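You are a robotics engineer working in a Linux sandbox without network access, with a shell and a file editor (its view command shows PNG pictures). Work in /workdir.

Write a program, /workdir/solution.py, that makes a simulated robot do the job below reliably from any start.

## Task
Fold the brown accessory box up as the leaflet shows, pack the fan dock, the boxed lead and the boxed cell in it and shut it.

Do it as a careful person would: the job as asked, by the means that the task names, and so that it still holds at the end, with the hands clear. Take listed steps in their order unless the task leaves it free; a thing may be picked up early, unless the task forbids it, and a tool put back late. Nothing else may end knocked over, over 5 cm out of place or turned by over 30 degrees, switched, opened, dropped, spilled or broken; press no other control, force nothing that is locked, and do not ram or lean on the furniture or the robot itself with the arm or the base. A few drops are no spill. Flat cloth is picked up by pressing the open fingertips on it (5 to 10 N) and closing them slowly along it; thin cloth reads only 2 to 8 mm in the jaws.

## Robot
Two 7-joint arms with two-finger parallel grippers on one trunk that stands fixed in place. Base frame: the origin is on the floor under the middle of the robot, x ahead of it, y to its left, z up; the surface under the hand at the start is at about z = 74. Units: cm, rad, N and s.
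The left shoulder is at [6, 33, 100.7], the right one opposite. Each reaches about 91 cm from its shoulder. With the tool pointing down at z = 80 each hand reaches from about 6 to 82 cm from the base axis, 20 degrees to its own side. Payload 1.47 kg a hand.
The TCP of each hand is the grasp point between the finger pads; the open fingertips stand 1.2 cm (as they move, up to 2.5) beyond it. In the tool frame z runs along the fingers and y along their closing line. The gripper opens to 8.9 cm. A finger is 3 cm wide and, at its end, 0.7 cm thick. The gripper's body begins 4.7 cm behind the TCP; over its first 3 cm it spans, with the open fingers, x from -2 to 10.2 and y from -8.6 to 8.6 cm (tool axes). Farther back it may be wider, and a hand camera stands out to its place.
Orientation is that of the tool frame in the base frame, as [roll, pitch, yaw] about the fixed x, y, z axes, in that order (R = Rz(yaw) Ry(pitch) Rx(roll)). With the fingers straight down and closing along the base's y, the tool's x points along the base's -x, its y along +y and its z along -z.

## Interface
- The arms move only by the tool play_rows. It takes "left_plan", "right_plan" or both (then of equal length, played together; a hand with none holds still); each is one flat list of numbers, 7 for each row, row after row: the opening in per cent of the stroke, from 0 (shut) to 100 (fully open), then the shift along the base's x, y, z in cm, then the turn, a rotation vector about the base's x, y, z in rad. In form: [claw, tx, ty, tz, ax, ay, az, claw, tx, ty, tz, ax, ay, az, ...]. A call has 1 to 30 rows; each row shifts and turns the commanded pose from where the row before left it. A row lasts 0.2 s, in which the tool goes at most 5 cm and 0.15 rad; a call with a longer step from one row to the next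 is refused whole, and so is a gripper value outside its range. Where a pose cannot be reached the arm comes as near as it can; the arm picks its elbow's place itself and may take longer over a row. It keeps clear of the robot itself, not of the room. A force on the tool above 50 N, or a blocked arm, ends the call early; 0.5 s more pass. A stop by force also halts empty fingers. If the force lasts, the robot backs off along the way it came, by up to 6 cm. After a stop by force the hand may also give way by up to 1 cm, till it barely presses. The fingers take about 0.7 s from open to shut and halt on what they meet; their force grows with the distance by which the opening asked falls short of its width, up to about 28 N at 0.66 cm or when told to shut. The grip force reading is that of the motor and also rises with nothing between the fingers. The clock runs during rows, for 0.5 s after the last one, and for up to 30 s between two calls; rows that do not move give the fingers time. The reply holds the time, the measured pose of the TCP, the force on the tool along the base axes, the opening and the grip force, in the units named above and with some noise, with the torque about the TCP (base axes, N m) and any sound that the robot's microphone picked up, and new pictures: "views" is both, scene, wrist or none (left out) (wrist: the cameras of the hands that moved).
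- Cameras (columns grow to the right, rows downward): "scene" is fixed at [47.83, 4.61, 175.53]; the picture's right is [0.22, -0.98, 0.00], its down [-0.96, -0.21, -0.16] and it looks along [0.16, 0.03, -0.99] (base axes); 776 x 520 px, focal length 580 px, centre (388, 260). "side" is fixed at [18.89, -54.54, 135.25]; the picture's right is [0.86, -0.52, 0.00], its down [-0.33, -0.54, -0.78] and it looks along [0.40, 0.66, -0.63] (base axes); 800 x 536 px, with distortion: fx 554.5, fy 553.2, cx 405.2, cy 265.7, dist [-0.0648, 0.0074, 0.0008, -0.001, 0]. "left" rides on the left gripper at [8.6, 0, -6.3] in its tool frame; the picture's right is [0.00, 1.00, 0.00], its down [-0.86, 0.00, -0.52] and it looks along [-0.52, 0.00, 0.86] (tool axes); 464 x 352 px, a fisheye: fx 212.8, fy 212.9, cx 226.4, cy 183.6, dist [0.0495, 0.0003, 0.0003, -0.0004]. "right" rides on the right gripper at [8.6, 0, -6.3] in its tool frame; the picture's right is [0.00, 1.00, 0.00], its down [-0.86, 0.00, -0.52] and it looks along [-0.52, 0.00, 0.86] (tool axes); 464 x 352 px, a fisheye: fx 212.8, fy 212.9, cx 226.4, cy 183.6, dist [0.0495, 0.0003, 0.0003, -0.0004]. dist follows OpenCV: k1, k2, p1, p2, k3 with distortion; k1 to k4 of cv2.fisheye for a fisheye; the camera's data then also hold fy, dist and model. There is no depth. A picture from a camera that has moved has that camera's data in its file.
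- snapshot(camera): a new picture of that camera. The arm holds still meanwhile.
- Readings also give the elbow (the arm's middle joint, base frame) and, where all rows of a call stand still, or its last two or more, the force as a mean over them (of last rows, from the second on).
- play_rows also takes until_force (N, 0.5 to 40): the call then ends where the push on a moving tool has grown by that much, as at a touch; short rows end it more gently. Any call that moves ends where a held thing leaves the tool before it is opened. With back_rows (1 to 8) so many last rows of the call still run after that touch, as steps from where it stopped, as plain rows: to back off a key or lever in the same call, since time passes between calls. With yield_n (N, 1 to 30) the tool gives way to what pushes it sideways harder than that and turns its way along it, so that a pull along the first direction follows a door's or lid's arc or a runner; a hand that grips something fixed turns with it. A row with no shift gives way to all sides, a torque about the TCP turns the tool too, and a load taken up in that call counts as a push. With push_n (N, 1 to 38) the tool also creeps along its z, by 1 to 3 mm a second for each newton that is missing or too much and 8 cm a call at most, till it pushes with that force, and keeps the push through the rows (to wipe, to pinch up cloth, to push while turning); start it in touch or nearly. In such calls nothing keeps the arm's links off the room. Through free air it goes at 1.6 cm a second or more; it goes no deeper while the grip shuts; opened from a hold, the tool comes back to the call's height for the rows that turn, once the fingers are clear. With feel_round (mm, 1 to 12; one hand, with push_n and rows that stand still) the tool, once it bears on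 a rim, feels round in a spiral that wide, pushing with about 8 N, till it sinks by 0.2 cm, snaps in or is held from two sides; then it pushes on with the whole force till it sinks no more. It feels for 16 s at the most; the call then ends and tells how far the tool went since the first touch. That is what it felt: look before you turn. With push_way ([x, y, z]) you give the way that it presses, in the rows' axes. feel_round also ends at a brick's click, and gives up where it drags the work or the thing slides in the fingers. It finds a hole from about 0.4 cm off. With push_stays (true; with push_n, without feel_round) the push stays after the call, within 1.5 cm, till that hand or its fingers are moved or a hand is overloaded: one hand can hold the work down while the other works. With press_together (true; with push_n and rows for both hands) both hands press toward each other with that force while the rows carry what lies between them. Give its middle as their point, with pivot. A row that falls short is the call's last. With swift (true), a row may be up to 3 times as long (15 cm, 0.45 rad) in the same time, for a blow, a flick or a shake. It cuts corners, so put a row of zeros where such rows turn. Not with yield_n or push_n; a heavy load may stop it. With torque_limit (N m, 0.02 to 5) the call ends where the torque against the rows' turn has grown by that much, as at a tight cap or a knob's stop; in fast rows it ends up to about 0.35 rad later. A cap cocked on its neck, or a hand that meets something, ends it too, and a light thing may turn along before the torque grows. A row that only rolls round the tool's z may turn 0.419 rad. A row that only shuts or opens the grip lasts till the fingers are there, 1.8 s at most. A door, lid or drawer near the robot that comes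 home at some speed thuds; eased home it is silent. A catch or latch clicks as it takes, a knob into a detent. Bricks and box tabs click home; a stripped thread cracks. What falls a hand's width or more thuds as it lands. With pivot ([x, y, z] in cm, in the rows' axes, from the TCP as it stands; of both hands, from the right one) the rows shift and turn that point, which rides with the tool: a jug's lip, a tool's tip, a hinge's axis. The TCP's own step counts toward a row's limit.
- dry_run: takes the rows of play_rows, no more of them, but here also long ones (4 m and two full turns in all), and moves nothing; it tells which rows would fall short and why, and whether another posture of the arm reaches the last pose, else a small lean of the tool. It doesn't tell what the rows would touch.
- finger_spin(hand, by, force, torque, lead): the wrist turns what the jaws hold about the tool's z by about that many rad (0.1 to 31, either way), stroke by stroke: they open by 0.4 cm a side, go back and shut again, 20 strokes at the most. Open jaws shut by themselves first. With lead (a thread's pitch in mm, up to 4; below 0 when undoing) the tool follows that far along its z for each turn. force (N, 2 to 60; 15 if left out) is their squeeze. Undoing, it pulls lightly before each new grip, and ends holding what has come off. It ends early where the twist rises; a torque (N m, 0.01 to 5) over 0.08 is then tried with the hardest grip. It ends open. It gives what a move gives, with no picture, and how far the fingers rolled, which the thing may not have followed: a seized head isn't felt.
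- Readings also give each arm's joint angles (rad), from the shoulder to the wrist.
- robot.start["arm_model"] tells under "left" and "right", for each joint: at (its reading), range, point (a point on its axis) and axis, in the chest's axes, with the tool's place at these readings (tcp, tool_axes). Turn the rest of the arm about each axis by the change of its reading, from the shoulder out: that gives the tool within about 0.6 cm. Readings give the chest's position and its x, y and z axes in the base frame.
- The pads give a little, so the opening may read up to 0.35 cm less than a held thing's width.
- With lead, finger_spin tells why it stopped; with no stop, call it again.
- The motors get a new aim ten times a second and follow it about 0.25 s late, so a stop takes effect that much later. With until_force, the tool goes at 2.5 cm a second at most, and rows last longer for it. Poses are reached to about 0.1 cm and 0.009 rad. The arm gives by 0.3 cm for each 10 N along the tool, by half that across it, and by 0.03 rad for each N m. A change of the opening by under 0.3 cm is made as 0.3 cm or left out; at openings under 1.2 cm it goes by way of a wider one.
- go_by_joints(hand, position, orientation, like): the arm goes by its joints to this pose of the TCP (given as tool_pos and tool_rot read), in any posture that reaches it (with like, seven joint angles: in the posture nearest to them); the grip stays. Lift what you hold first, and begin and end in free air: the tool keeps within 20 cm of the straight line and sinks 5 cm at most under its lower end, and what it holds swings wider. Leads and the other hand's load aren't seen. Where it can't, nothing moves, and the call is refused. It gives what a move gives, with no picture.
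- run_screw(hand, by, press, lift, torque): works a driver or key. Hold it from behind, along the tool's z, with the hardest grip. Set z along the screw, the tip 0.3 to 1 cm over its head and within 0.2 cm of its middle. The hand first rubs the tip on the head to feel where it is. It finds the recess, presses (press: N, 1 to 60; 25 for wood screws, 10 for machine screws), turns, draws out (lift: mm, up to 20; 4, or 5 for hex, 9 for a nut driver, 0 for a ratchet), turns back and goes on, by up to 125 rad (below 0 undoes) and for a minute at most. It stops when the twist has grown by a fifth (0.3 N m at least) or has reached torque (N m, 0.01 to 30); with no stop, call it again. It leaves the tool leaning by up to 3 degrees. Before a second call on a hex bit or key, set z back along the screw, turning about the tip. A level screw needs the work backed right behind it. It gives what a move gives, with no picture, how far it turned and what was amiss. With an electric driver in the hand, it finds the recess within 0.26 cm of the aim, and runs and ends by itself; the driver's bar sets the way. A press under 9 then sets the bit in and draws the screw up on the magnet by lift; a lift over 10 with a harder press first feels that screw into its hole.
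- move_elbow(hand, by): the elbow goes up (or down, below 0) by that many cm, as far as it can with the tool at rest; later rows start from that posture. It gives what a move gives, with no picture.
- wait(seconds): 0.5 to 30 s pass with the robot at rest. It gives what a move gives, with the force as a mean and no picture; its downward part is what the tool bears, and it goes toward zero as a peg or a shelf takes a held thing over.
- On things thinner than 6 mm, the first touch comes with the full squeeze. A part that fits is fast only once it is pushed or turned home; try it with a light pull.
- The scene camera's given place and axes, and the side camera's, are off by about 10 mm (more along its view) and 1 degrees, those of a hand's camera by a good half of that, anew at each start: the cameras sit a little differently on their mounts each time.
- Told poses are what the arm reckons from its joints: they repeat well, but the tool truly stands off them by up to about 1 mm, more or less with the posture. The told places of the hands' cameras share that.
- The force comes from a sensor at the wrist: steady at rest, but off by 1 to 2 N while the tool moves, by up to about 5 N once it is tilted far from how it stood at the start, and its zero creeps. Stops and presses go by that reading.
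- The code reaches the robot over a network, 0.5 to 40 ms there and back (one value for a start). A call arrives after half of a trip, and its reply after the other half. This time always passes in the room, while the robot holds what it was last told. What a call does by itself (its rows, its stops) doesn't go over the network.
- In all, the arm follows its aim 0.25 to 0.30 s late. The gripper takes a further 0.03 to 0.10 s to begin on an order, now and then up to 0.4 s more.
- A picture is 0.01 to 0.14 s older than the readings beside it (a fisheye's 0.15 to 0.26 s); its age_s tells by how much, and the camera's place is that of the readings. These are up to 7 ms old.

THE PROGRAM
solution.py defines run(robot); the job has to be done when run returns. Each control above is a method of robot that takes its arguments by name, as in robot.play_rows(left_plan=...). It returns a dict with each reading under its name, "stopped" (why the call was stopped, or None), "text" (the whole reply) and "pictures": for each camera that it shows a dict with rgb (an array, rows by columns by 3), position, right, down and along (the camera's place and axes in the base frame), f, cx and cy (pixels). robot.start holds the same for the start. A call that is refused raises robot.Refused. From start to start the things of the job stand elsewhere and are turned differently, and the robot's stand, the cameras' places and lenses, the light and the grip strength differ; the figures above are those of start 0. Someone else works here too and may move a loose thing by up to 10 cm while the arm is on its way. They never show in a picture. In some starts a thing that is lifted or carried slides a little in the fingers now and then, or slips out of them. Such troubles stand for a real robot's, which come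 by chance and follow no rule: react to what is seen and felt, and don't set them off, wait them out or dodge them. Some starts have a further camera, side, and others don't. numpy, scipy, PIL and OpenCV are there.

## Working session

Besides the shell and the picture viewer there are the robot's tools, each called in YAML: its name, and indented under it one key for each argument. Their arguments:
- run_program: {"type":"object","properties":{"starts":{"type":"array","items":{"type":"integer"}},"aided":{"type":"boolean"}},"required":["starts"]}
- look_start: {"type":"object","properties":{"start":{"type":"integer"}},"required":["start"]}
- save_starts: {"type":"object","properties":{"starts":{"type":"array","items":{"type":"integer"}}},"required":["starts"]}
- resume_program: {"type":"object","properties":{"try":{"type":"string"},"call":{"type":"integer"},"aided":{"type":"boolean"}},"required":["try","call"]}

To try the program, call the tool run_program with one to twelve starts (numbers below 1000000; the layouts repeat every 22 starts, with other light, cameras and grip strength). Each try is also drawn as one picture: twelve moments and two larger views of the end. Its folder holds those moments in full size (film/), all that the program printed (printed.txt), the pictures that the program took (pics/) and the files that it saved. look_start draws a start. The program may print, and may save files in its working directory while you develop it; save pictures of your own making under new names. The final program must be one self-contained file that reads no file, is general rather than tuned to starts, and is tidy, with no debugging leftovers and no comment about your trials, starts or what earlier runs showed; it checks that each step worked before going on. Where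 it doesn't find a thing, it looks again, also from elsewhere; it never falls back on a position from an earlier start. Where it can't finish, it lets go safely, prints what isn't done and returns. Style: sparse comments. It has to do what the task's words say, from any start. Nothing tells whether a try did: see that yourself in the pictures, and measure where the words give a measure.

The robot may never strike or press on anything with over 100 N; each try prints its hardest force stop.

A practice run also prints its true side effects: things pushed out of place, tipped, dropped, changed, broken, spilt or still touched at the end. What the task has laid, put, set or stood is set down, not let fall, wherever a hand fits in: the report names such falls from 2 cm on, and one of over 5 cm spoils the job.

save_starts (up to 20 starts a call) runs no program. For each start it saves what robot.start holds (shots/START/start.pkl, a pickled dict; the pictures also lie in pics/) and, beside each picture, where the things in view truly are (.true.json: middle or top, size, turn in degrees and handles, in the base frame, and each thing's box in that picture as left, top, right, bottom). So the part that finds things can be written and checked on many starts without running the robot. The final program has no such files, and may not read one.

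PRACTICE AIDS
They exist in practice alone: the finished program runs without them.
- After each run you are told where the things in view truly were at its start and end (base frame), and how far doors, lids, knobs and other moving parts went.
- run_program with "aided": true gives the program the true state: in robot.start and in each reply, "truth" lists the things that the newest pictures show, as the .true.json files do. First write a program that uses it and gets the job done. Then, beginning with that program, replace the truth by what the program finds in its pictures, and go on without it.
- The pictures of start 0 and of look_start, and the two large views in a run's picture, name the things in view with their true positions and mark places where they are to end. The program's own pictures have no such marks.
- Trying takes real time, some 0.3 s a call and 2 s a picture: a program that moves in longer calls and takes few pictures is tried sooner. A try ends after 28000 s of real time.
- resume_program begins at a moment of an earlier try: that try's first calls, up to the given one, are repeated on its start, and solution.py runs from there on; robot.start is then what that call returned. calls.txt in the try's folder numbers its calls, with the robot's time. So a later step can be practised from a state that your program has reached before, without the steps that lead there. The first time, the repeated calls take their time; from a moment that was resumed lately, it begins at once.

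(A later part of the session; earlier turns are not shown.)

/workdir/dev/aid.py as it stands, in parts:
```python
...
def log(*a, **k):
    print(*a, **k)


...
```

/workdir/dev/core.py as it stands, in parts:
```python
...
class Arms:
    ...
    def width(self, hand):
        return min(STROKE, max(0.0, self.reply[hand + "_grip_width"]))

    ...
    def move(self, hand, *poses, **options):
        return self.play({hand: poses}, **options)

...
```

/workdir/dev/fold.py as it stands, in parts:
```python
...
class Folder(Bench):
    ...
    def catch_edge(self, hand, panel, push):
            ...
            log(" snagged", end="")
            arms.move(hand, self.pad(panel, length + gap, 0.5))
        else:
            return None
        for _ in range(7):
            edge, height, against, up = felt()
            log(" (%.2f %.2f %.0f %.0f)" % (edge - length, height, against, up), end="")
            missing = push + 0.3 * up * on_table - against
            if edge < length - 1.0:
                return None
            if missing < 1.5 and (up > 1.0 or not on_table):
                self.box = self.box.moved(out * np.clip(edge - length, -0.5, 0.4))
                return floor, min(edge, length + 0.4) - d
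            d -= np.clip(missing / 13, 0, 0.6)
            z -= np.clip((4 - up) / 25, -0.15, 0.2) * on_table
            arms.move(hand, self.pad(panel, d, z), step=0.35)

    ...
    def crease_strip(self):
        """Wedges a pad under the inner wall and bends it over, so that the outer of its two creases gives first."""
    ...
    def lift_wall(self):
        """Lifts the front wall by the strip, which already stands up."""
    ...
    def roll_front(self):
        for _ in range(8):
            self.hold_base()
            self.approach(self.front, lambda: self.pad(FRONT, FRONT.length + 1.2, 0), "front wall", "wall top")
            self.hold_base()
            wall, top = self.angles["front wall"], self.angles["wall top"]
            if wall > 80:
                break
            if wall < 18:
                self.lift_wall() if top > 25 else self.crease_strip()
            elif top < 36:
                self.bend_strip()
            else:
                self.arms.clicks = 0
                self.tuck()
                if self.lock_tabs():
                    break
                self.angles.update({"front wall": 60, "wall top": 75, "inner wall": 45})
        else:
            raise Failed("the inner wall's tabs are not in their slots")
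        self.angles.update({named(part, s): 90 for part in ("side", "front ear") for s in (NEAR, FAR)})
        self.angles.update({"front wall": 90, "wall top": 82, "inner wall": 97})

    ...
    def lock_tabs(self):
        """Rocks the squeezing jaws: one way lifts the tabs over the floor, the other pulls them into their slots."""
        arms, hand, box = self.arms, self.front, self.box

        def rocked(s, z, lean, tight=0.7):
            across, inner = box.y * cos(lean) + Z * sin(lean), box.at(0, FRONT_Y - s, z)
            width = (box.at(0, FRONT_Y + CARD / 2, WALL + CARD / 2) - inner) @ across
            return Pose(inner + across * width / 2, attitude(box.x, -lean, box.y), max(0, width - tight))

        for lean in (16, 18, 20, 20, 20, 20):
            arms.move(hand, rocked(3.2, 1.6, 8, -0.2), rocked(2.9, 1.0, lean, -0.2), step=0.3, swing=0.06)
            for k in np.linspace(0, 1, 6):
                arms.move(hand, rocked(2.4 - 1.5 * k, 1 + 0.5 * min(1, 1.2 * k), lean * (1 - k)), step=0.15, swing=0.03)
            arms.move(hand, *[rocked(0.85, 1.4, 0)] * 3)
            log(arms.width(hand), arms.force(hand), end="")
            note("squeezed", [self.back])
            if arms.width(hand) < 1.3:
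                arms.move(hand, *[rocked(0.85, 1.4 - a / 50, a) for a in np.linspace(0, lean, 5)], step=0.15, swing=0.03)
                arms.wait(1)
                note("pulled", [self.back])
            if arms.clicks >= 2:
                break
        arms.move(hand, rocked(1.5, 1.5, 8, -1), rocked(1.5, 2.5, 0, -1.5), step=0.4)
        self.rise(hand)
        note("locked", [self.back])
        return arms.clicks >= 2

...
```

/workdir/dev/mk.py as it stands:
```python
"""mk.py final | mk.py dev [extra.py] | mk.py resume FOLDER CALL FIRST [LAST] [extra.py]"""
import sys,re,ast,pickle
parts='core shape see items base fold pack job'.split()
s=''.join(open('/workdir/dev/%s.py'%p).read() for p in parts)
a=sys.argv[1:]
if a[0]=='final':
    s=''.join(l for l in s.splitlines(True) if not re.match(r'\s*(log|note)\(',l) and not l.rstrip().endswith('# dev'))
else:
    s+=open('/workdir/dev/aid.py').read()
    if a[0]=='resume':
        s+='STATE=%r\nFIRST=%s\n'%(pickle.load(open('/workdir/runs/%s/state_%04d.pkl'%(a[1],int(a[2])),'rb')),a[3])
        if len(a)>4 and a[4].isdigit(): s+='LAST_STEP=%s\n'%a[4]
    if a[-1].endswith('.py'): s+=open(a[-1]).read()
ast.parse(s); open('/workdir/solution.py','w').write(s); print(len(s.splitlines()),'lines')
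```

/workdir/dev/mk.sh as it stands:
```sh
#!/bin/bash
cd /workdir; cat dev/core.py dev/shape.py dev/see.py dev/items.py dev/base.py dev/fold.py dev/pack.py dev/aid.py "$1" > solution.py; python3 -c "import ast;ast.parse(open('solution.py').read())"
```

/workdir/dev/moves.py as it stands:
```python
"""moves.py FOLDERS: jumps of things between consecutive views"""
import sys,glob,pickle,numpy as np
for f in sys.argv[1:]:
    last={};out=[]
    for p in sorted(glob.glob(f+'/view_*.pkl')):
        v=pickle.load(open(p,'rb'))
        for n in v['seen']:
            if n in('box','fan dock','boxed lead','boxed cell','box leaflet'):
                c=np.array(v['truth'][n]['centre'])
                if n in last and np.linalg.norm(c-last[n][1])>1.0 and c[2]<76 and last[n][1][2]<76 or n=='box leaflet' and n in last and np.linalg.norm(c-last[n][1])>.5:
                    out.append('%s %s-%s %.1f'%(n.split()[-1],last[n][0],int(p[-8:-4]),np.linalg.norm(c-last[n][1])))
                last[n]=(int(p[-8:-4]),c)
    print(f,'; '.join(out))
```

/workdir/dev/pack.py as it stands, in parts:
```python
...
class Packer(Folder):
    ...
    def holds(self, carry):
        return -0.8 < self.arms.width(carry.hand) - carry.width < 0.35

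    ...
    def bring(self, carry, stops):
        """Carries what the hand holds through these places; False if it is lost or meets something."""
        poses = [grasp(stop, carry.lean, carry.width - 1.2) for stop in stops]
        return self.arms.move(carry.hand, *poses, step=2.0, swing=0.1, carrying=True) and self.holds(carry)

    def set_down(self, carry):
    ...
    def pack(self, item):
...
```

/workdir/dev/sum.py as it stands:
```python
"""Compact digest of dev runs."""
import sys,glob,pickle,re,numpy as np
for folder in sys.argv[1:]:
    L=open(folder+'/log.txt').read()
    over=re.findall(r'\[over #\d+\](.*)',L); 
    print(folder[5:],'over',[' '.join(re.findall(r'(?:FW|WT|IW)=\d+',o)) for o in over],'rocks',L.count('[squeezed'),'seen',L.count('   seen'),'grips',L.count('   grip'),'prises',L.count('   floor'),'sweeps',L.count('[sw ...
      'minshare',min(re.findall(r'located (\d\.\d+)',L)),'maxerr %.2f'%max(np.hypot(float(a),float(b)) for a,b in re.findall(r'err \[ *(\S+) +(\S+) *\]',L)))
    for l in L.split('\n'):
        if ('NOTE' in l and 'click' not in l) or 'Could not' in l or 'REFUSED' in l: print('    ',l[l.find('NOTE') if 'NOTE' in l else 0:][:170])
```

run_program:
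  starts: [124,131,128,204]
  aided: true

```text
start 124: the program ran to its end; ended at 1082 s after 760 calls; force stops 0; side effects: none; picture: runs/076_start124/film.png
truly, at the start (base frame, cm): brown accessory box middle [59.5, 16.0, 74.1], turned -177.0 degrees; fan dock middle [46.0, 44.8, 75.0], turned 109.0 degrees; brown accessory box inside top [59.5, 15.9, 74.3], turned -177.0 degrees; boxed lead middle [56.3, 41.9, 74.9], turned -46.0 degrees; boxed cell middle [44.4, -25.9, 75.0], turned 85.0 degrees; brown accessory box right lid wing middle [49.5, -5.5, 74.1], turned to 0.0 degrees (shut 90.0, open 0.0); brown accessory box right front ear middle [46.8, 26.2, 74.1], turned to -0.0 degrees (shut 90.0, open 0.0); brown accessory box right back ear middle [47.9, 4.9, 74.1], turned to 0.0 degrees (shut 90.0, open 0.0); brown accessory box inner wall middle [58.6, 32.2, 74.1], turned to -0.0 degrees (shut 90.0, open 0.0); brown accessory box wall top middle [58.8, 29.4, 74.1], turned to -0.0 degrees (shut 90.0, open 0.0); brown accessory box front wall middle [58.9, 26.7, 74.1], turned to -0.0 degrees (shut 90.0, open 0.0); brown accessory box right side middle [47.4, 15.4, 74.1], turned to 0.0 degrees (shut 90.0, open 0.0); brown accessory box lid middle [60.5, -4.7, 74.1], turned to 0.0 degrees (shut 90.0, open 0.0); brown accessory box back wall middle [60.0, 5.4, 74.1], turned to -0.0 degrees (shut 90.0, open 0.0); brown accessory box lid flap middle [61.0, -14.3, 74.1], turned to 0.0 degrees (shut 90.0, open 0.0)
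truly, at the end (base frame, cm): brown accessory box middle [51.4, 5.9, 74.1], turned -179.0 degrees; fan dock middle [56.0, 5.9, 75.3], turned 90.0 degrees; brown accessory box inside top [51.4, 5.8, 74.3], turned -179.0 degrees; boxed lead middle [48.0, 8.3, 75.2], turned 1.0 degrees; boxed cell middle [48.1, 3.0, 75.3], turned 1.0 degrees; brown accessory box wall top middle [51.3, 13.8, 79.1], turned to 87.1 degrees (shut 90.0, open 0.0); brown accessory box right front ear middle [44.6, 13.7, 76.6], turned to 89.6 degrees (shut 90.0, open 0.0); brown accessory box front wall middle [51.3, 14.1, 76.6], turned to 89.4 degrees (shut 90.0, open 0.0); brown accessory box inner wall middle [51.3, 13.4, 76.7], turned to 92.1 degrees (shut 90.0, open 0.0); brown accessory box lid flap middle [51.3, 13.0, 76.9], turned to 87.0 degrees (shut 90.0, open 0.0); brown accessory box left front ear middle [58.1, 13.8, 76.6], turned to 89.6 degrees (shut 90.0, open 0.0); brown accessory box right side middle [41.7, 5.8, 76.6], turned to 89.6 degrees (shut 90.0, open 0.0); brown accessory box lid middle [51.4, 5.2, 79.0], turned to 92.7 degrees (shut 90.0, open 0.0); brown accessory box back wall middle [51.5, -2.3, 76.6], turned to 87.6 degrees (shut 90.0, open 0.0); brown accessory box left side middle [61.1, 6.0, 76.6], turned to 89.7 degrees (shut 90.0, open 0.0)
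truly, parts that move: brown accessory box right lid wing turns from 90 (shut) to 0 (open) degrees: 0 at the start, 0 to 165.4 on the way, 98.2 at the end; brown accessory box right front ear turns from 90 (shut) to 0 (open) degrees: -0 at the start, -1.2 to 133 on the way, 89.6 at the end; brown accessory box right back ear turns from 90 (shut) to 0 (open) degrees: 0 at the start, -1.2 to 157.3 on the way, 90.9 at the end; brown accessory box inner wall turns from 90 (shut) to 0 (open) degrees: -0 at the start, -2.9 to 106.9 on the way, 92.1 at the end; brown accessory box wall top turns from 90 (shut) to 0 (open) degrees: -0 at the start, -0 to 157.6 on the way, 87.1 at the end; brown accessory box front wall turns from 90 (shut) to 0 (open) degrees: -0 at the start, -0 to 91.3 on the way, 89.4 at the end; brown accessory box right side turns from 90 (shut) to 0 (open) degrees: 0 at the start, 0 to 134.8 on the way, 89.6 at the end; brown accessory box lid turns from 90 (shut) to 0 (open) degrees: 0 at the start, -0.4 to 92.8 on the way, 92.7 at the end
The box is folded, packed and shut.

start 131: the program ran to its end; ended at 972 s after 665 calls; force stops 0; side effects: none; picture: runs/076_start131/film.png
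truly, at the start (base frame, cm): brown accessory box middle [56.7, 4.8, 74.1], turned -165.0 degrees; fan dock middle [74.8, 25.1, 75.0], turned 23.0 degrees; brown accessory box inside top [56.7, 4.7, 74.3], turned -165.0 degrees; boxed lead middle [45.9, 28.7, 74.9], turned 27.0 degrees; boxed cell middle [57.7, -34.4, 75.0], turned 177.0 degrees; brown accessory box lid flap middle [64.4, -24.5, 74.1], turned to 0.0 degrees (shut 90.0, open 0.0); brown accessory box lid middle [61.9, -15.2, 74.1], turned to 0.0 degrees (shut 90.0, open 0.0); brown accessory box right lid wing middle [51.3, -18.3, 74.1], turned to 0.0 degrees (shut 90.0, open 0.0); brown accessory box left lid wing middle [72.7, -12.7, 74.1], turned to 0.0 degrees (shut 90.0, open 0.0); brown accessory box inner wall middle [52.5, 20.5, 74.1], turned to -0.0 degrees (shut 90.0, open 0.0); brown accessory box back wall middle [59.4, -5.4, 74.1], turned to -0.0 degrees (shut 90.0, open 0.0); brown accessory box wall top middle [53.2, 17.8, 74.1], turned to -0.0 degrees (shut 90.0, open 0.0); brown accessory box right back ear middle [47.7, -8.5, 74.1], turned to 0.0 degrees (shut 90.0, open 0.0); brown accessory box front wall middle [53.9, 15.1, 74.1], turned to -0.0 degrees (shut 90.0, open 0.0); brown accessory box left back ear middle [71.0, -2.3, 74.1], turned to 0.0 degrees (shut 90.0, open 0.0); brown accessory box right front ear middle [42.2, 12.1, 74.1], turned to -0.0 degrees (shut 90.0, open 0.0)
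truly, at the end (base frame, cm): brown accessory box middle [54.0, 5.8, 74.1], turned -180.0 degrees; fan dock middle [58.8, 5.6, 75.3], turned 0.0 degrees; brown accessory box inside top [54.0, 5.7, 74.3], turned -180.0 degrees; boxed lead middle [50.8, 8.2, 75.2], turned 0.0 degrees; boxed cell middle [50.9, 2.9, 75.3], turned 0.0 degrees; brown accessory box right front ear middle [47.2, 13.6, 76.6], turned to 89.6 degrees (shut 90.0, open 0.0); brown accessory box wall top middle [53.9, 13.7, 79.1], turned to 81.7 degrees (shut 90.0, open 0.0); brown accessory box front wall middle [53.9, 14.0, 76.6], turned to 89.5 degrees (shut 90.0, open 0.0); brown accessory box inner wall middle [53.9, 13.3, 76.7], turned to 97.4 degrees (shut 90.0, open 0.0); brown accessory box lid flap middle [53.9, 12.9, 77.0], turned to 87.0 degrees (shut 90.0, open 0.0); brown accessory box left front ear middle [60.7, 13.7, 76.6], turned to 89.6 degrees (shut 90.0, open 0.0); brown accessory box right side middle [44.3, 5.8, 76.6], turned to 89.5 degrees (shut 90.0, open 0.0); brown accessory box right lid wing middle [45.1, 5.4, 77.1], turned to 98.7 degrees (shut 90.0, open 0.0); brown accessory box lid middle [54.0, 5.1, 79.0], turned to 92.7 degrees (shut 90.0, open 0.0); brown accessory box right back ear middle [47.1, -2.0, 76.6], turned to 89.8 degrees (shut 90.0, open 0.0); brown accessory box back wall middle [54.1, -2.4, 76.6], turned to 87.5 degrees (shut 90.0, open 0.0)
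truly, parts that move: brown accessory box lid flap turns from 90 (shut) to 0 (open) degrees: 0 at the start, -0.1 to 140.8 on the way, 87 at the end; brown accessory box lid turns from 90 (shut) to 0 (open) degrees: 0 at the start, -0.6 to 92.7 on the way, 92.7 at the end; brown accessory box right lid wing turns from 90 (shut) to 0 (open) degrees: 0 at the start, 0 to 166.1 on the way, 98.7 at the end; brown accessory box left lid wing turns from 90 (shut) to 0 (open) degrees: 0 at the start, 0 to 162.6 on the way, 96.4 at the end; brown accessory box inner wall turns from 90 (shut) to 0 (open) degrees: -0 at the start, -3 to 108.5 on the way, 97.4 at the end; brown accessory box back wall turns from 90 (shut) to 0 (open) degrees: -0 at the start, -0.2 to 90.6 on the way, 87.5 at the end; brown accessory box wall top turns from 90 (shut) to 0 (open) degrees: -0 at the start, -0 to 126.5 on the way, 81.7 at the end; brown accessory box right back ear turns from 90 (shut) to 0 (open) degrees: 0 at the start, -5 to 157.1 on the way, 89.8 at the end
The box is folded, packed and shut.

start 128: the program ran to its end; ended at 979 s after 665 calls; force stops 0; side effects: none; picture: runs/076_start128/film.png
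truly, at the start (base frame, cm): brown accessory box middle [58.1, -4.8, 74.1], turned 44.0 degrees; fan dock middle [75.1, 29.9, 75.0], turned -30.0 degrees; brown accessory box inside top [58.0, -4.6, 74.3], turned 44.0 degrees; boxed lead middle [57.5, 36.4, 74.9], turned 76.0 degrees; boxed cell middle [63.3, -35.2, 75.0], turned -67.0 degrees; brown accessory box lid flap middle [37.2, 17.2, 74.1], turned to 0.0 degrees (shut 90.0, open 0.0); brown accessory box right lid wing middle [51.6, 18.1, 74.1], turned to 0.0 degrees (shut 90.0, open 0.0); brown accessory box lid middle [43.8, 10.2, 74.1], turned to -0.0 degrees (shut 90.0, open 0.0); brown accessory box left side middle [49.4, -13.1, 74.1], turned to 0.0 degrees (shut 90.0, open 0.0); brown accessory box left back ear middle [42.1, -5.5, 74.1], turned to 0.0 degrees (shut 90.0, open 0.0); brown accessory box left lid wing middle [35.6, 2.8, 74.1], turned to 0.0 degrees (shut 90.0, open 0.0); brown accessory box left front ear middle [56.8, -20.9, 74.1], turned to -0.0 degrees (shut 90.0, open 0.0); brown accessory box back wall middle [50.8, 2.9, 74.1], turned to -0.0 degrees (shut 90.0, open 0.0); brown accessory box right back ear middle [59.6, 11.2, 74.1], turned to 0.0 degrees (shut 90.0, open 0.0); brown accessory box front wall middle [65.5, -12.4, 74.1], turned to -0.0 degrees (shut 90.0, open 0.0); brown accessory box wall top middle [67.4, -14.5, 74.1], turned to -0.0 degrees (shut 90.0, open 0.0)
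truly, at the end (base frame, cm): brown accessory box middle [52.9, -5.9, 74.1], turned 0.0 degrees; fan dock middle [57.7, -5.8, 75.3], turned 0.0 degrees; boxed lead middle [49.9, -8.4, 75.2], turned 1.0 degrees; boxed cell middle [49.7, -3.1, 75.3], turned 1.0 degrees; brown accessory box wall top middle [52.9, -13.8, 79.1], turned to 81.3 degrees (shut 90.0, open 0.0); brown accessory box front wall middle [52.9, -14.1, 76.6], turned to 89.5 degrees (shut 90.0, open 0.0); brown accessory box inner wall middle [52.9, -13.4, 76.7], turned to 97.8 degrees (shut 90.0, open 0.0); brown accessory box lid flap middle [52.9, -12.9, 76.9], turned to 86.8 degrees (shut 90.0, open 0.0); brown accessory box right front ear middle [59.7, -13.7, 76.6], turned to 89.6 degrees (shut 90.0, open 0.0); brown accessory box left side middle [43.2, -5.9, 76.6], turned to 89.5 degrees (shut 90.0, open 0.0); brown accessory box left lid wing middle [43.9, -5.5, 77.1], turned to 97.5 degrees (shut 90.0, open 0.0); brown accessory box lid middle [52.9, -5.2, 79.0], turned to 92.9 degrees (shut 90.0, open 0.0); brown accessory box left back ear middle [46.0, 1.9, 76.6], turned to 89.4 degrees (shut 90.0, open 0.0); brown accessory box back wall middle [52.9, 2.4, 76.6], turned to 87.5 degrees (shut 90.0, open 0.0); brown accessory box right lid wing middle [61.9, -5.5, 77.1], turned to 97.0 degrees (shut 90.0, open 0.0); brown accessory box right side middle [62.6, -5.9, 76.6], turned to 89.5 degrees (shut 90.0, open 0.0)
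truly, parts that move: brown accessory box lid flap turns from 90 (shut) to 0 (open) degrees: 0 at the start, -0.1 to 140.2 on the way, 86.8 at the end; brown accessory box right lid wing turns from 90 (shut) to 0 (open) degrees: 0 at the start, 0 to 163.5 on the way, 97 at the end; brown accessory box lid turns from 90 (shut) to 0 (open) degrees: -0 at the start, -0.8 to 92.9 on the way, 92.9 at the end; brown accessory box left side turns from 90 (shut) to 0 (open) degrees: 0 at the start, 0 to 136.5 on the way, 89.5 at the end; brown accessory box left back ear turns from 90 (shut) to 0 (open) degrees: 0 at the start, -4.1 to 156 on the way, 89.4 at the end; brown accessory box left lid wing turns from 90 (shut) to 0 (open) degrees: 0 at the start, 0 to 164.2 on the way, 97.5 at the end; brown accessory box left front ear turns from 90 (shut) to 0 (open) degrees: -0 at the start, -4.1 to 134.1 on the way, 89.6 at the end; brown accessory box back wall turns from 90 (shut) to 0 (open) degrees: -0 at the start, -0.3 to 90.6 on the way, 87.5 at the end
The box is folded, packed and shut.

start 204: the program ran to its end; ended at 984 s after 693 calls; force stops 0; side effects: none; picture: runs/076_start204/film.png
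truly, at the start (base frame, cm): brown accessory box middle [52.9, 2.4, 74.1], turned -177.0 degrees; fan dock middle [61.7, 37.5, 75.0], turned 128.0 degrees; brown accessory box inside top [52.9, 2.2, 74.3], turned -177.0 degrees; boxed lead middle [44.6, 30.1, 74.9], turned 170.0 degrees; boxed cell middle [63.6, -37.1, 75.0], turned 110.0 degrees; brown accessory box right back ear middle [41.3, -8.8, 74.1], turned to 0.0 degrees (shut 90.0, open 0.0); brown accessory box right front ear middle [40.2, 12.5, 74.1], turned to -0.0 degrees (shut 90.0, open 0.0); brown accessory box inner wall middle [52.0, 18.5, 74.1], turned to -0.0 degrees (shut 90.0, open 0.0); brown accessory box wall top middle [52.2, 15.8, 74.1], turned to -0.0 degrees (shut 90.0, open 0.0); brown accessory box right side middle [40.8, 1.7, 74.1], turned to 0.0 degrees (shut 90.0, open 0.0); brown accessory box front wall middle [52.3, 13.0, 74.1], turned to -0.0 degrees (shut 90.0, open 0.0); brown accessory box right lid wing middle [42.9, -19.2, 74.1], turned to 0.0 degrees (shut 90.0, open 0.0); brown accessory box back wall middle [53.4, -8.2, 74.1], turned to -0.0 degrees (shut 90.0, open 0.0); brown accessory box lid middle [53.9, -18.3, 74.1], turned to 0.0 degrees (shut 90.0, open 0.0); brown accessory box left front ear middle [64.4, 13.7, 74.1], turned to -0.0 degrees (shut 90.0, open 0.0); brown accessory box lid flap middle [54.4, -28.0, 74.1], turned to 0.0 degrees (shut 90.0, open 0.0)
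truly, at the end (base frame, cm): brown accessory box middle [53.5, 5.9, 74.1], turned -179.0 degrees; boxed cell middle [50.2, 3.2, 75.3], turned -179.0 degrees; brown accessory box wall top middle [53.4, 13.7, 79.1], turned to 82.5 degrees (shut 90.0, open 0.0); brown accessory box front wall middle [53.4, 14.1, 76.6], turned to 89.5 degrees (shut 90.0, open 0.0); brown accessory box inner wall middle [53.4, 13.4, 76.7], turned to 96.6 degrees (shut 90.0, open 0.0); brown accessory box lid flap middle [53.4, 12.9, 77.1], turned to 87.3 degrees (shut 90.0, open 0.0); brown accessory box right side middle [43.8, 5.7, 76.6], turned to 89.5 degrees (shut 90.0, open 0.0); brown accessory box right lid wing middle [44.6, 5.3, 77.2], turned to 97.4 degrees (shut 90.0, open 0.0); brown accessory box lid middle [53.5, 5.2, 79.1], turned to 92.4 degrees (shut 90.0, open 0.0); brown accessory box right back ear middle [46.7, -2.1, 76.6], turned to 90.0 degrees (shut 90.0, open 0.0); brown accessory box back wall middle [53.7, -2.4, 76.6], turned to 87.5 degrees (shut 90.0, open 0.0); brown accessory box left lid wing middle [62.4, 5.7, 77.2], turned to 98.6 degrees (shut 90.0, open 0.0); brown accessory box left side middle [63.2, 6.1, 76.6], turned to 89.5 degrees (shut 90.0, open 0.0); brown accessory box left back ear middle [60.6, -1.8, 76.6], turned to 89.9 degrees (shut 90.0, open 0.0)
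truly, parts that move: brown accessory box right back ear turns from 90 (shut) to 0 (open) degrees: 0 at the start, -3.5 to 156 on the way, 90 at the end; brown accessory box right front ear turns from 90 (shut) to 0 (open) degrees: -0 at the start, -3.5 to 136.1 on the way, 89.6 at the end; brown accessory box inner wall turns from 90 (shut) to 0 (open) degrees: -0 at the start, -2.7 to 101 on the way, 96.6 at the end; brown accessory box wall top turns from 90 (shut) to 0 (open) degrees: -0 at the start, -0 to 126.6 on the way, 82.5 at the end; brown accessory box right side turns from 90 (shut) to 0 (open) degrees: 0 at the start, 0 to 136.2 on the way, 89.5 at the end; brown accessory box front wall turns from 90 (shut) to 0 (open) degrees: -0 at the start, -0 to 91.2 on the way, 89.5 at the end; brown accessory box right lid wing turns from 90 (shut) to 0 (open) degrees: 0 at the start, 0 to 164.1 on the way, 97.4 at the end; brown accessory box back wall turns from 90 (shut) to 0 (open) degrees: -0 at the start, -0.2 to 90.6 on the way, 87.5 at the end
The box is folded, packed and shut.
```

```bash
cd /workdir && python3 dev/sum.py runs/076*; python3 dev/moves.py runs/076*; for r in runs/076*; do tail -7 $r/log.txt | cut -c1-150; done
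```

```text
076_start124 over ['FW=8 WT=128 IW=11'] rocks 8 seen 4 grips 4 prises 7 sweeps 5 holds 7 minshare 0.77 maxerr 0.74
     NOTE 55 play_rows ['stopped in row 7 (right hand): the arm was blocked; the commanded pose is now the measured one']
076_start128 over ['FW=9 WT=127 IW=11'] rocks 3 seen 4 grips 4 prises 6 sweeps 5 holds 7 minshare 0.79 maxerr 0.17
076_start131 over ['FW=5 WT=126 IW=12'] rocks 1 seen 5 grips 5 prises 6 sweeps 5 holds 7 minshare 0.86 maxerr 0.41
076_start204 over ['FW=4 WT=127 IW=11'] rocks 3 seen 6 grips 5 prises 7 sweeps 5 holds 7 minshare 0.80 maxerr 0.25
runs/076_start124 cell 34-44 18.1; box 102-111 13.8
runs/076_start128 lead 37-47 6.5; box 104-113 5.8
runs/076_start131 lead 37-47 13.4; cell 53-63 6.4; box 121-130 3.5
runs/076_start204 lead 37-45 8.5; lead 51-61 16.9; box 123-132 3.5
[ 0.5 -0.5  3.9] [-0.01  0.57  5.2 ] [pressed #739]  LID=92 FL=88
 [let up #742]  fBE=91 BW=87 LID=90
[0.8 0.5 1.8] [-0.01  0.54  5.47] [pressed #746]  nBE=91 LID=93
 [let up #749]  
   located 0.97 err [0.27 0.14] -0.2 F 88/87 L 94/93 [look #757]  
 [shut #760]  
The box is folded, packed and shut.
[1.1 1.3 3.8] [0.08 0.67 5.19] [pressed #644]  WT=81 LID=92 FL=88
 [let up #647]  nBE=90 fBE=89 BW=87 LID=91
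[ 1.2 -0.3  1.3] [0.08 0.7  5.47] [pressed #651]  LID=93 FL=87
 [let up #654]  
   located 1.01 err [0.04 0.03] -0.0 F 98/87 L 103/93 [look #662]  
 [shut #665]  
The box is folded, packed and shut.
[ 0.7 -0.1  4. ] [0.15 0.66 5.24] [pressed #644] 54.0 5.8 -180 t0 LID=92 FL=88
 [let up #647]  nBE=90 fBE=91 BW=87 LID=91
[0.4 1.4 2. ] [0.15 0.72 5.51] [pressed #651]  LID=93
 [let up #654]  
   located 0.97 err [0.13 0.07] 0.0 WT 52/82 F 96/87 L 105/93 [look #662]  
 [shut #665]  
The box is folded, packed and shut.
[-1.4 -2.4  3.2] [-0.02  0.68  5.24] [pressed #672]  LID=92 FL=88
 [let up #675]  BW=87 LID=91
[-1.2 -0.3  1.4] [-0.07  0.71  5.57] [pressed #679]  nBE=90 LID=92
 [let up #682]  
   located 0.98 err [-0.02  0.09] -0.1 WT 67/82 F 87/87 L 106/92 [look #690]  fBE=90
 [shut #693]  
The box is folded, packed and shut.
```

```bash
cd /workdir && sed -n '/== pack the fan/,/== pack the boxed lead/p' runs/070_start122/log.txt | cut -c1-200; echo; sed -n '/== make room/,/== raise the near/p' runs/076_start204/log.txt | cut -c1-200;  sed -n '/== make room/,/== raise the near/p' runs/076_start124/log.txt | cut -c1-200; sed -n '/== roll/,/== crease/p' runs/076_start124/log.txt | cut -c1-160
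```

```text
== pack the fan dock
   located 1.00 err [-0.04 -0.15] -0.2 WT 70/84 BW 44/91 [look #482]  
   seen fan dock [0.7  0.81 0.78] [ 0.03 -0.09 -1.12] ('left', 5.4, 0)
   grip 4.21 [ 0.2  0.1 -0.1]
   seen fan dock [0.81 0.89 0.9 ] [-0.07 -0.19 -1.12] None
   seen fan dock [0.78 0.75 0.69] [ 0.08 -0.15 -1.12] ('left', 5.4, 15)
   grip 5.39 [ 0.4  0.  -0.8]
   down -0.27 [-0.3  0.2 -0.1] 5.39
   put [0.77 0.75 0.7 ] [20.39 26.59  0.  ] [20.3  26.7   1.12]
   seen fan dock [0.72 0.8  0.73] [ 0.1  -0.12 -1.12] ('left', 5.4, 0)
   grip 5.39 [ 0.3  0.  -0.7]
   located 0.94 err [ 0.   -0.37] -0.4 WT 66/84 [look #524]  BW=43
   down 0.28 [ 0.6 -0.4 -0.1] 5.39
   put [0.41 0.87 0.77] [ 4.45 -0.14  0.3 ] [4.79 0.1  1.42]
   located 0.96 err [-0.02 -0.31] -0.3 WT 59/84 [look #535]  
== pack the boxed lead

== make room
   seen boxed lead [0.89 0.93 0.2 ] [-0.09 -0.08 -0.91] ('left', 4.4, 0)
   grip 3.2 [ 0.   0.  -0.4]
   seen boxed lead [0.95 0.96 0.16] [-0.14 -0.05 -0.91] ('left', 4.4, 0)
   seen boxed lead [0.9  0.9  0.19] [-0.07 -0.08 -0.91] ('left', 4.4, 0)
   grip 4.32 [ 0.3  0.1 -0.6]
   down -0.33 [ 0.2 -0.1  0.8] 4.32
   put [0.91 0.93 0.19] [-3.82 39.8   0.  ] [-3.74 39.8   0.91]
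== raise the near side
== make room
   seen boxed cell [0.8  0.84 0.18] [-0.05  0.05 -1.  ] ('right', 2.6, 0)
   grip 2.59 [0.3 0.2 0.1]
   down -0.15 [0.2 0.2 0.2] 2.59
   put [0.82 0.89 0.18] [ -0.91 -49.16   0.  ] [ -0.86 -49.19   1.  ]
== raise the near side
== roll the front wall over and lock it
   located 0.92 err [0.15 0.19] -0.0 [look #256]  
   located 0.92 err [0.15 0.18] -0.1 FW -4/0 WT 22/-0 [look #263]  
   floor 0.04 True (-0.10 -0.01 5 4) (-0.15 -0.03 8 3) [over #273]  nFE=87 fFE=87 FW=8 WT=128 IW=11
   located 1.02 err [0.2  0.16] -0.1 FW 19/5 WT 66/74 [look #280]  nFE=75 fFE=76 FW=5 WT=74 IW=4
 [backed #283] 51.2 5.9 -180 t0 nFE=89 fFE=89 FW=7 WT=134 IW=9
5.65 [-1.3  0.9  1.9] [rolled #285]  FW=4 WT=136
4.93 [0.2 0.7 2.3] [rolled #287]  nFE=87 fFE=87 WT=134
4.32 [-1.4  0.9  1.5] [rolled #289]  
4.32 [-0.5  1.   2. ] [rolled #291]  
3.92 [-1.4  0.4  2.5] [rolled #293]  WT=138
3.35 [-1.7  0.2  2.9] [rolled #295]  nFE=91 fFE=91 WT=143
2.63 [-0.5 -0.3  2.7] [rolled #297]  nFE=96 fFE=96 FW=2 WT=150
0.4 [-0.6  1.8  3.8] [squeezed #306]  nS=77 fS=77 nFE=102 fFE=102 WT=157
 [pulled #309]  nFE=96 fFE=96 WT=154
0.43 [-0.3  2.2  3.5] [squeezed #318]  nFE=102 fFE=102 WT=158
 [pulled #321]  nFE=96 fFE=96 FW=0 WT=154
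0.36 [-0.8  2.   3.7] [squeezed #330]  nFE=102 fFE=102 FW=2 WT=158
 [pulled #333]  nS=76 nFE=96 fFE=96 FW=0 WT=153
0.32 [-1.1  1.7  4. ] [squeezed #342]  nFE=103 fFE=103 FW=2 WT=158
 [pulled #345]  fS=75 nFE=95 fFE=95 FW=0 WT=153
0.32 [-0.8  1.3  3.6] [squeezed #354]  nFE=102 fFE=102 FW=2 WT=158
 [pulled #357]  nFE=95 fFE=95 WT=152
0.4 [-1.3  3.2  3.9] [squeezed #366]  nFE=102 fFE=102 WT=158
 [pulled #369]  nFE=94 fFE=94 WT=151 IW=8
 [locked #372]  nFE=75 fFE=76 FW=5 WT=95 IW=4
   located 0.98 err [0.18 0.17] 0.0 FW 16/5 WT 83/95 IW 47/4 [look #378]  
0.32 [ 1.6 -0.8  0. ] [clamped #382] 51.2 5.9 -179 t0 WT=85 IW=1
0.4 [ 0.3  4.3 -1.1] [bent #385]  nS=74 nFE=83 fFE=83 FW=70 WT=42 IW=-3
 [free #390]  nFE=75 fFE=76 FW=36 WT=67 IW=1
   located 0.99 err [0.21 0.21] -0.3 FW 41/36 WT 82/67 IW 49/1 [look #396]  
 [backed #399]  fS=74 nFE=101 fFE=100 FW=83 WT=64
5.72 [-1.4  3.8  1.6] [rolled #401]  nS=76 fS=76 nFE=103 fFE=102 FW=87 WT=62
4.72 [-1.  3.  1.] [rolled #403]  nS=78 fS=78 nFE=105 fFE=105 WT=64 IW=3
4.32 [-1.7  2.   4.9] [rolled #405]  nS=86 fS=86 nFE=112 fFE=112 FW=91 WT=78 IW=6
4.32 [-0.8  1.5  2.8] [rolled #407]  nS=91 fS=92 nFE=102 fFE=103 FW=90 WT=93
4.0 [-5.4  1.3 11.2] [rolled #411]  nFE=100 fFE=100 WT=90 IW=19
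3.28 [-0.9  1.9  5.7] [rolled #414]  nFE=90 fFE=90 WT=98 IW=30
2.81 [-1.3  1.4  4.7] [rolled #416]  IW=47
1.87 [-2.5 -6.7  6.2] [squeezed #425] 51.2 6.0 -179 t0 nS=89 fS=89 WT=86 IW=78
0.97 [-4.8  0.6 10.7] [squeezed #434] 51.3 6.0 -180 t0 WT=76 IW=105
NOTE 435 play_rows ['heard: click, click']
 [pulled #437]  WT=81 IW=100
 [locked #440]  IW=98
== crease the lid's wings and flap
```

```bash
cd /workdir && for r in runs/06[5-8]* runs/070* runs/076*; do echo $r $(sed -n '/== roll/,/== crease/p' $r/log.txt | grep -o "FW [-0-9]*/[-0-9]* WT [-0-9]*/[-0-9]*" | tr '\n' ';'); done | cut -c1-200
```

```text
runs/065_start13 FW 2/0 WT -1/0;FW 5/3 WT 75/74;FW 38/38 WT 58/58;
runs/065_start15 FW 2/0 WT -3/0;FW 3/3 WT 80/74;FW 38/38 WT 61/58;
runs/065_start19 FW 2/0 WT -4/-0;FW 10/3 WT 69/74;FW 39/37 WT 58/60;
runs/065_start20
runs/066_start16 FW 4/0 WT -6/-0;FW 11/6 WT 70/73;FW 43/41 WT 61/53;
runs/066_start17 FW 4/0 WT -5/0;FW 11/4 WT 73/73;FW 40/37 WT 60/58;
runs/066_start2 FW 4/0 WT -8/0;FW 10/2 WT 73/72;FW 41/38 WT 56/54;
runs/066_start20 FW 2/-0 WT -4/-0;FW 10/34 WT 55/16;FW 25/42 WT 50/17;FW 55/41 WT 72/23;FW 28/41 WT 47/23;FW 48/48 WT 49/21;FW 53/52 WT 17/34;
runs/067_start20 FW 32/34 WT 24/16;FW 36/36 WT 56/49;FW 34/34 WT 43/51;
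runs/068_start20 FW 1/0 WT -3/-0;FW 4/6 WT 81/72;FW 42/42 WT 57/50;
runs/068_start3 FW 3/0 WT -5/0;FW 10/3 WT 74/74;FW 40/39 WT 63/58;
runs/068_start5 FW -2/0 WT 14/0;FW 7/2 WT 73/72;FW 40/39 WT 58/59;
runs/068_start8 FW 2/0 WT -5/0;FW 1/4 WT 82/73;FW 36/36 WT 64/59;
runs/070_start120 FW -10/0 WT 25/-0;FW 10/3 WT 74/73;FW 44/38 WT 53/56;
runs/070_start121 FW 2/0 WT -5/0;FW 5/6 WT 81/74;FW 38/37 WT 63/60;FW 55/52 WT 77/68;
runs/070_start122 FW 5/0 WT -8/0;FW 5/1 WT 77/74;FW 39/36 WT 62/62;
runs/076_start124 FW -4/0 WT 22/-0;FW 19/5 WT 66/74;FW 16/5 WT 83/95;FW 41/36 WT 82/67;
runs/076_start128 FW 2/0 WT -4/0;FW 3/6 WT 80/72;FW 40/40 WT 57/52;
runs/076_start131 FW 3/0 WT -4/0;FW 0/2 WT 82/73;FW 38/38 WT 62/58;
runs/076_start204 FW 3/0 WT -4/0;FW -3/1 WT 81/73;FW 37/38 WT 63/60;
```

```bash
cd /workdir && python3 - <<'E'
s=open('dev/fold.py').read()
s=s.replace('''            if wall < 18:
                self.lift_wall() if top > 25 else self.crease_strip()''','''            if wall < 26:
                self.lift_wall() if top > 45 else self.crease_strip()''')
s=s.replace('''            if edge < length - 1.0:
                return None
''','''            if edge < length - 1.0:
                return floor, 0.0
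''')
s=s.replace('''            if arms.clicks >= 2:
                break
''','''            if arms.clicks >= 2 or not 0.6 < arms.width(hand) < 3:
                break
''')
open('dev/fold.py','w').write(s)
s=open('dev/pack.py').read()
s=s.replace('''        return self.arms.move(carry.hand, *poses, step=2.0, swing=0.1, carrying=True) and self.holds(carry)
''','''        arrived = self.arms.move(carry.hand, *poses, step=2.0, swing=0.1, carrying=True)
        log("   brought", self.arms.width(carry.hand), "" if arrived and self.holds(carry) else "LOST %s" % self.arms.reply["stopped"])
        return arrived and self.holds(carry)
''')
open('dev/pack.py','w').write(s)
E
cat dev/sum.py; cat dev/items.py
```

```text
"""Compact digest of dev runs."""
import sys,glob,pickle,re,numpy as np
for folder in sys.argv[1:]:
    L=open(folder+'/log.txt').read()
    over=re.findall(r'\[over #\d+\](.*)',L); 
    print(folder[5:],'over',[' '.join(re.findall(r'(?:FW|WT|IW)=\d+',o)) for o in over],'rocks',L.count('[squeezed'),'seen',L.count('   seen'),'grips',L.count('   grip'),'prises',L.count('   floor'),'sweeps',L.count('[swept'),'holds',L.count('   pressed'),
      'minshare',min(re.findall(r'located (\d\.\d+)',L)),'maxerr %.2f'%max(np.hypot(float(a),float(b)) for a,b in re.findall(r'err \[ *(\S+) +(\S+) *\]',L)))
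    for l in L.split('\n'):
        if ('NOTE' in l and 'click' not in l) or 'Could not' in l or 'REFUSED' in l: print('    ',l[l.find('NOTE') if 'NOTE' in l else 0:][:170])


class Item:
    """One of the things to pack. Its place has the origin under its middle and y along its length."""

    def __init__(self, name, colour, size, berth):
        self.name, self.colour, self.size, self.berth = name, colour, size, berth
        self.place, self.packed, self.on_card = None, False, False

    def corners(self, place=None):
        length, width, height = self.size
        return np.array([(place or self.place).at(x * width / 2, y * length / 2, z) for z in (0, height) for x, y in ((1, 1), (1, -1), (-1, -1), (-1, 1))])

    def colours(self, view, window=np.s_[:]):
        body = np.maximum(view.paint[self.colour][window], 1 - view.card[window] if self.on_card else view.paint["white"][window])
        return cv2.morphologyEx(body, cv2.MORPH_CLOSE, np.ones((5, 5), np.uint8))

    def search(self, views, xs, ys, floor):
        """The place in this area where a plan of the views looks most like the item's top."""
        cell, half = xs[1] - xs[0], int(6.5 / (xs[1] - xs[0]))
        top = grid(xs, ys, floor + self.size[2])
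        body, own = (np.pad(plan_view(views, top, image)[0], half).astype(np.float32) for image in (self.colours, lambda view: view.paint[self.colour]))
        best = (-np.inf, None)
        for heading in range(0, 180, 10):
            shape = np.zeros((2 * half + 1,) * 2, np.float32)
            cv2.fillPoly(shape, [np.rint((self.corners(Frame(np.zeros(3), heading, 1))[:4, 1::-1] / cell + half) * 8).astype(np.int32)], 1, shift=3)
            ring = cv2.dilate(shape, np.ones((7, 7), np.uint8)) - shape
            score = cv2.matchTemplate(body, shape / shape.sum() - ring / ring.sum(), cv2.TM_CCORR)
            score *= 1 + ramp(cv2.matchTemplate(own, shape / shape.sum(), cv2.TM_CCORR), 0.02, 0.1)
            _, top_score, _, (j, i) = cv2.minMaxLoc(score)
            if top_score > best[0]:
                best = top_score, Frame((xs[i], ys[j], floor), heading, 1)
        return best[1]

    def match(self, views, place):
        """How much more of the item's colours there is within its outline than just outside, and the share of its own colour."""
        sums = np.zeros(5)
        for view in views:
            uv = view.project(self.corners(place))
            (left, top), (right, bottom) = np.clip([uv.min(0) - 12, uv.max(0) + 12], 0, view.known.shape[::-1]).astype(int)
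            if right > left and bottom > top:
                window = np.s_[top:bottom, left:right]
                shape = np.zeros((bottom - top, right - left), np.uint8)
                hull = cv2.convexHull(np.rint(np.clip(uv - (left, top), -2000, 2000) * 8).astype(np.int32))
                cv2.fillConvexPoly(shape, hull, 1, shift=3)
                rim = 2 * min(12, 1 + int(np.sqrt(shape.sum()) / 8)) + 1
                ring = cv2.dilate(shape, np.ones((rim, rim), np.uint8)) - shape
                inside, outside = shape * view.known[window], ring * view.known[window]
                own, body = view.paint[self.colour][window], self.colours(view, window)
                sums += (body * inside).sum(), inside.sum(), (body * outside).sum(), outside.sum(), (own * inside).sum()
        return sums[0] / (sums[1] + 30) - sums[2] / (sums[3] + 1), sums[4] / (sums[1] + 1)

    def settle(self, views, place):
        """Fits the rim of the item's top, which is brighter than what lies round it; also returns how distinct it is."""
        length, width, height = self.size
        views = [view for view in views if view.sample(view.known, view.project(self.corners(place)[4:])).sum() > 1.5] or views
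        offsets, best = np.arange(-1.2, 1.21, 0.05), (-np.inf, None)
        for spin in np.arange(-12, 12.1, 1.5):
            trial, steps = place.moved(0 * Z, spin), []
            for across, size, along in ((trial.x, width, trial.y * length), (trial.y, length, trial.x * width)):
                lines = trial.at(0, 0, height) + offsets[:, None, None] * across + np.linspace(-0.35, 0.35, 11)[:, None] * along
                points = lines + np.multiply.outer([[size / 2 - 0.15, 0.15 - size / 2], [size / 2 + 0.15, -0.15 - size / 2]], across)[:, :, None, None]
                lights = [view.sample(view.light, view.project(points)) for view in views]
                steps.append(np.mean([np.tanh(2 * (inner - outer)).mean((0, 2)) for inner, outer in lights], 0))
            x, y = steps
            if x.max() + y.max() > 2 * best[0]:
                best = (x.max() + y.max()) / 2, trial.moved(offsets[x.argmax()] * trial.x + offsets[y.argmax()] * trial.y)
        return best

    def find(self, views, xs, ys, floor):
        """Looks for the item in this area; True if it is there. Glare may wash out its colour, but not its rim."""
        distinct, place = self.settle(views, self.search(views, xs, ys, floor))
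        filled, coloured = self.match(views, place)
        self.score = vec(distinct, filled, coloured)  # dev
        found = filled > 0.4 and distinct > (0.2 if coloured > (0.2 if self.colour == "blue" else 0.04) else 0.65)
        if found:
            self.place = place
        return found


class Table:
    """Where the table's front edge is and how much bare top there is round each point."""

    def __init__(self, views, box, items):
        self.xs, self.ys = np.arange(15, 100, 0.5), np.arange(-75, 75, 0.5)
        colour, count = plan_view(views, grid(self.xs, self.ys, box.origin[2]), lambda view: view.rgb)
        blank = self.cover([rim[0] for rim in folded(box, {})], 0.8)
        usual = np.median(colour[(self.cover([rim[0] for rim in folded(box, {})], 6) > blank) & (count > 0)], 0)
        strange = abs(np.log((colour + 1e-3) / usual)).max(2)
        known = blank | self.cover([item.corners()[:4] for item in items if item.place], 2.5)
        ahead = (abs(self.ys) < 35) & ~blank & (count > 0)
        change = np.ma.median(np.ma.array(strange[:-2] - strange[2:], mask=~(ahead[:-2] & ahead[2:])), 1).filled(0)
        rows = np.ma.median(np.ma.array(strange, mask=~ahead), 1).filled(1)[2:]
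        self.edge = self.xs[1 + np.argmax((change * (rows < 0.25))[self.xs[2:] < box.origin[0]])]
        top = cv2.medianBlur((((strange < 0.2) | known) & (self.xs[:, None] > self.edge)).astype(np.uint8), 5)
        self.room = cv2.distanceTransform(np.pad(top, 1), cv2.DIST_L2, 5)[1:-1, 1:-1] * 0.5

    def room_at(self, points):
        i, j = np.clip(np.rint((points[..., :2] - (self.xs[0], self.ys[0])) * 2).astype(int), 0, np.subtract(self.room.shape, 1)).T
        return self.room[i, j]

    def stands_at(self, point):
        """Whether something other than bare table lies well behind the table's edge at this point."""
        return point[0] > self.edge + 20 and self.room_at(point) == 0

    def cover(self, outlines, margin):
        """The cells within the margin of any of these outlines."""
        clear = np.ones((len(self.xs), len(self.ys)), np.uint8)
        for outline in outlines:
            cv2.fillPoly(clear, [np.rint((outline[:, 1::-1] - (self.ys[0], self.xs[0])) * 2).astype(np.int32)], 0)
        return cv2.distanceTransform(clear, cv2.DIST_L2, 5) * 0.5 <= margin


def packing_list():
    return [Item("fan dock", "blue", (5.4, 5.4, 2.0), (4.8, 0.0)), Item("boxed lead", "orange", (9.0, 4.4, 1.9), (-3.2, 2.3)),
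            Item("boxed cell", "green", (7.4, 2.6, 2.1), (-3.3, -2.9))]
```

```bash
cd /workdir && sed -i "s/or 'REFUSED' in l:/or 'REFUSED' in l or 'LOST' in l or 'snagged' in l:/" dev/sum.py && cat >> dev/sum.py <<'E'
    print('     grips',re.findall(r'grip (\d\.\d+)',L),'put',[np.round(np.array(a.split(),float)[:2]-np.array(b.split(),float)[:2],1).tolist() for a,b in re.findall(r'put \[.*?\] \[(.*?)\] \[(.*?)\]',L)][-3:],'down',re.findall(r'down (\S+)',L))
E
python3 dev/mk.py dev
```

```text
1689 lines
```

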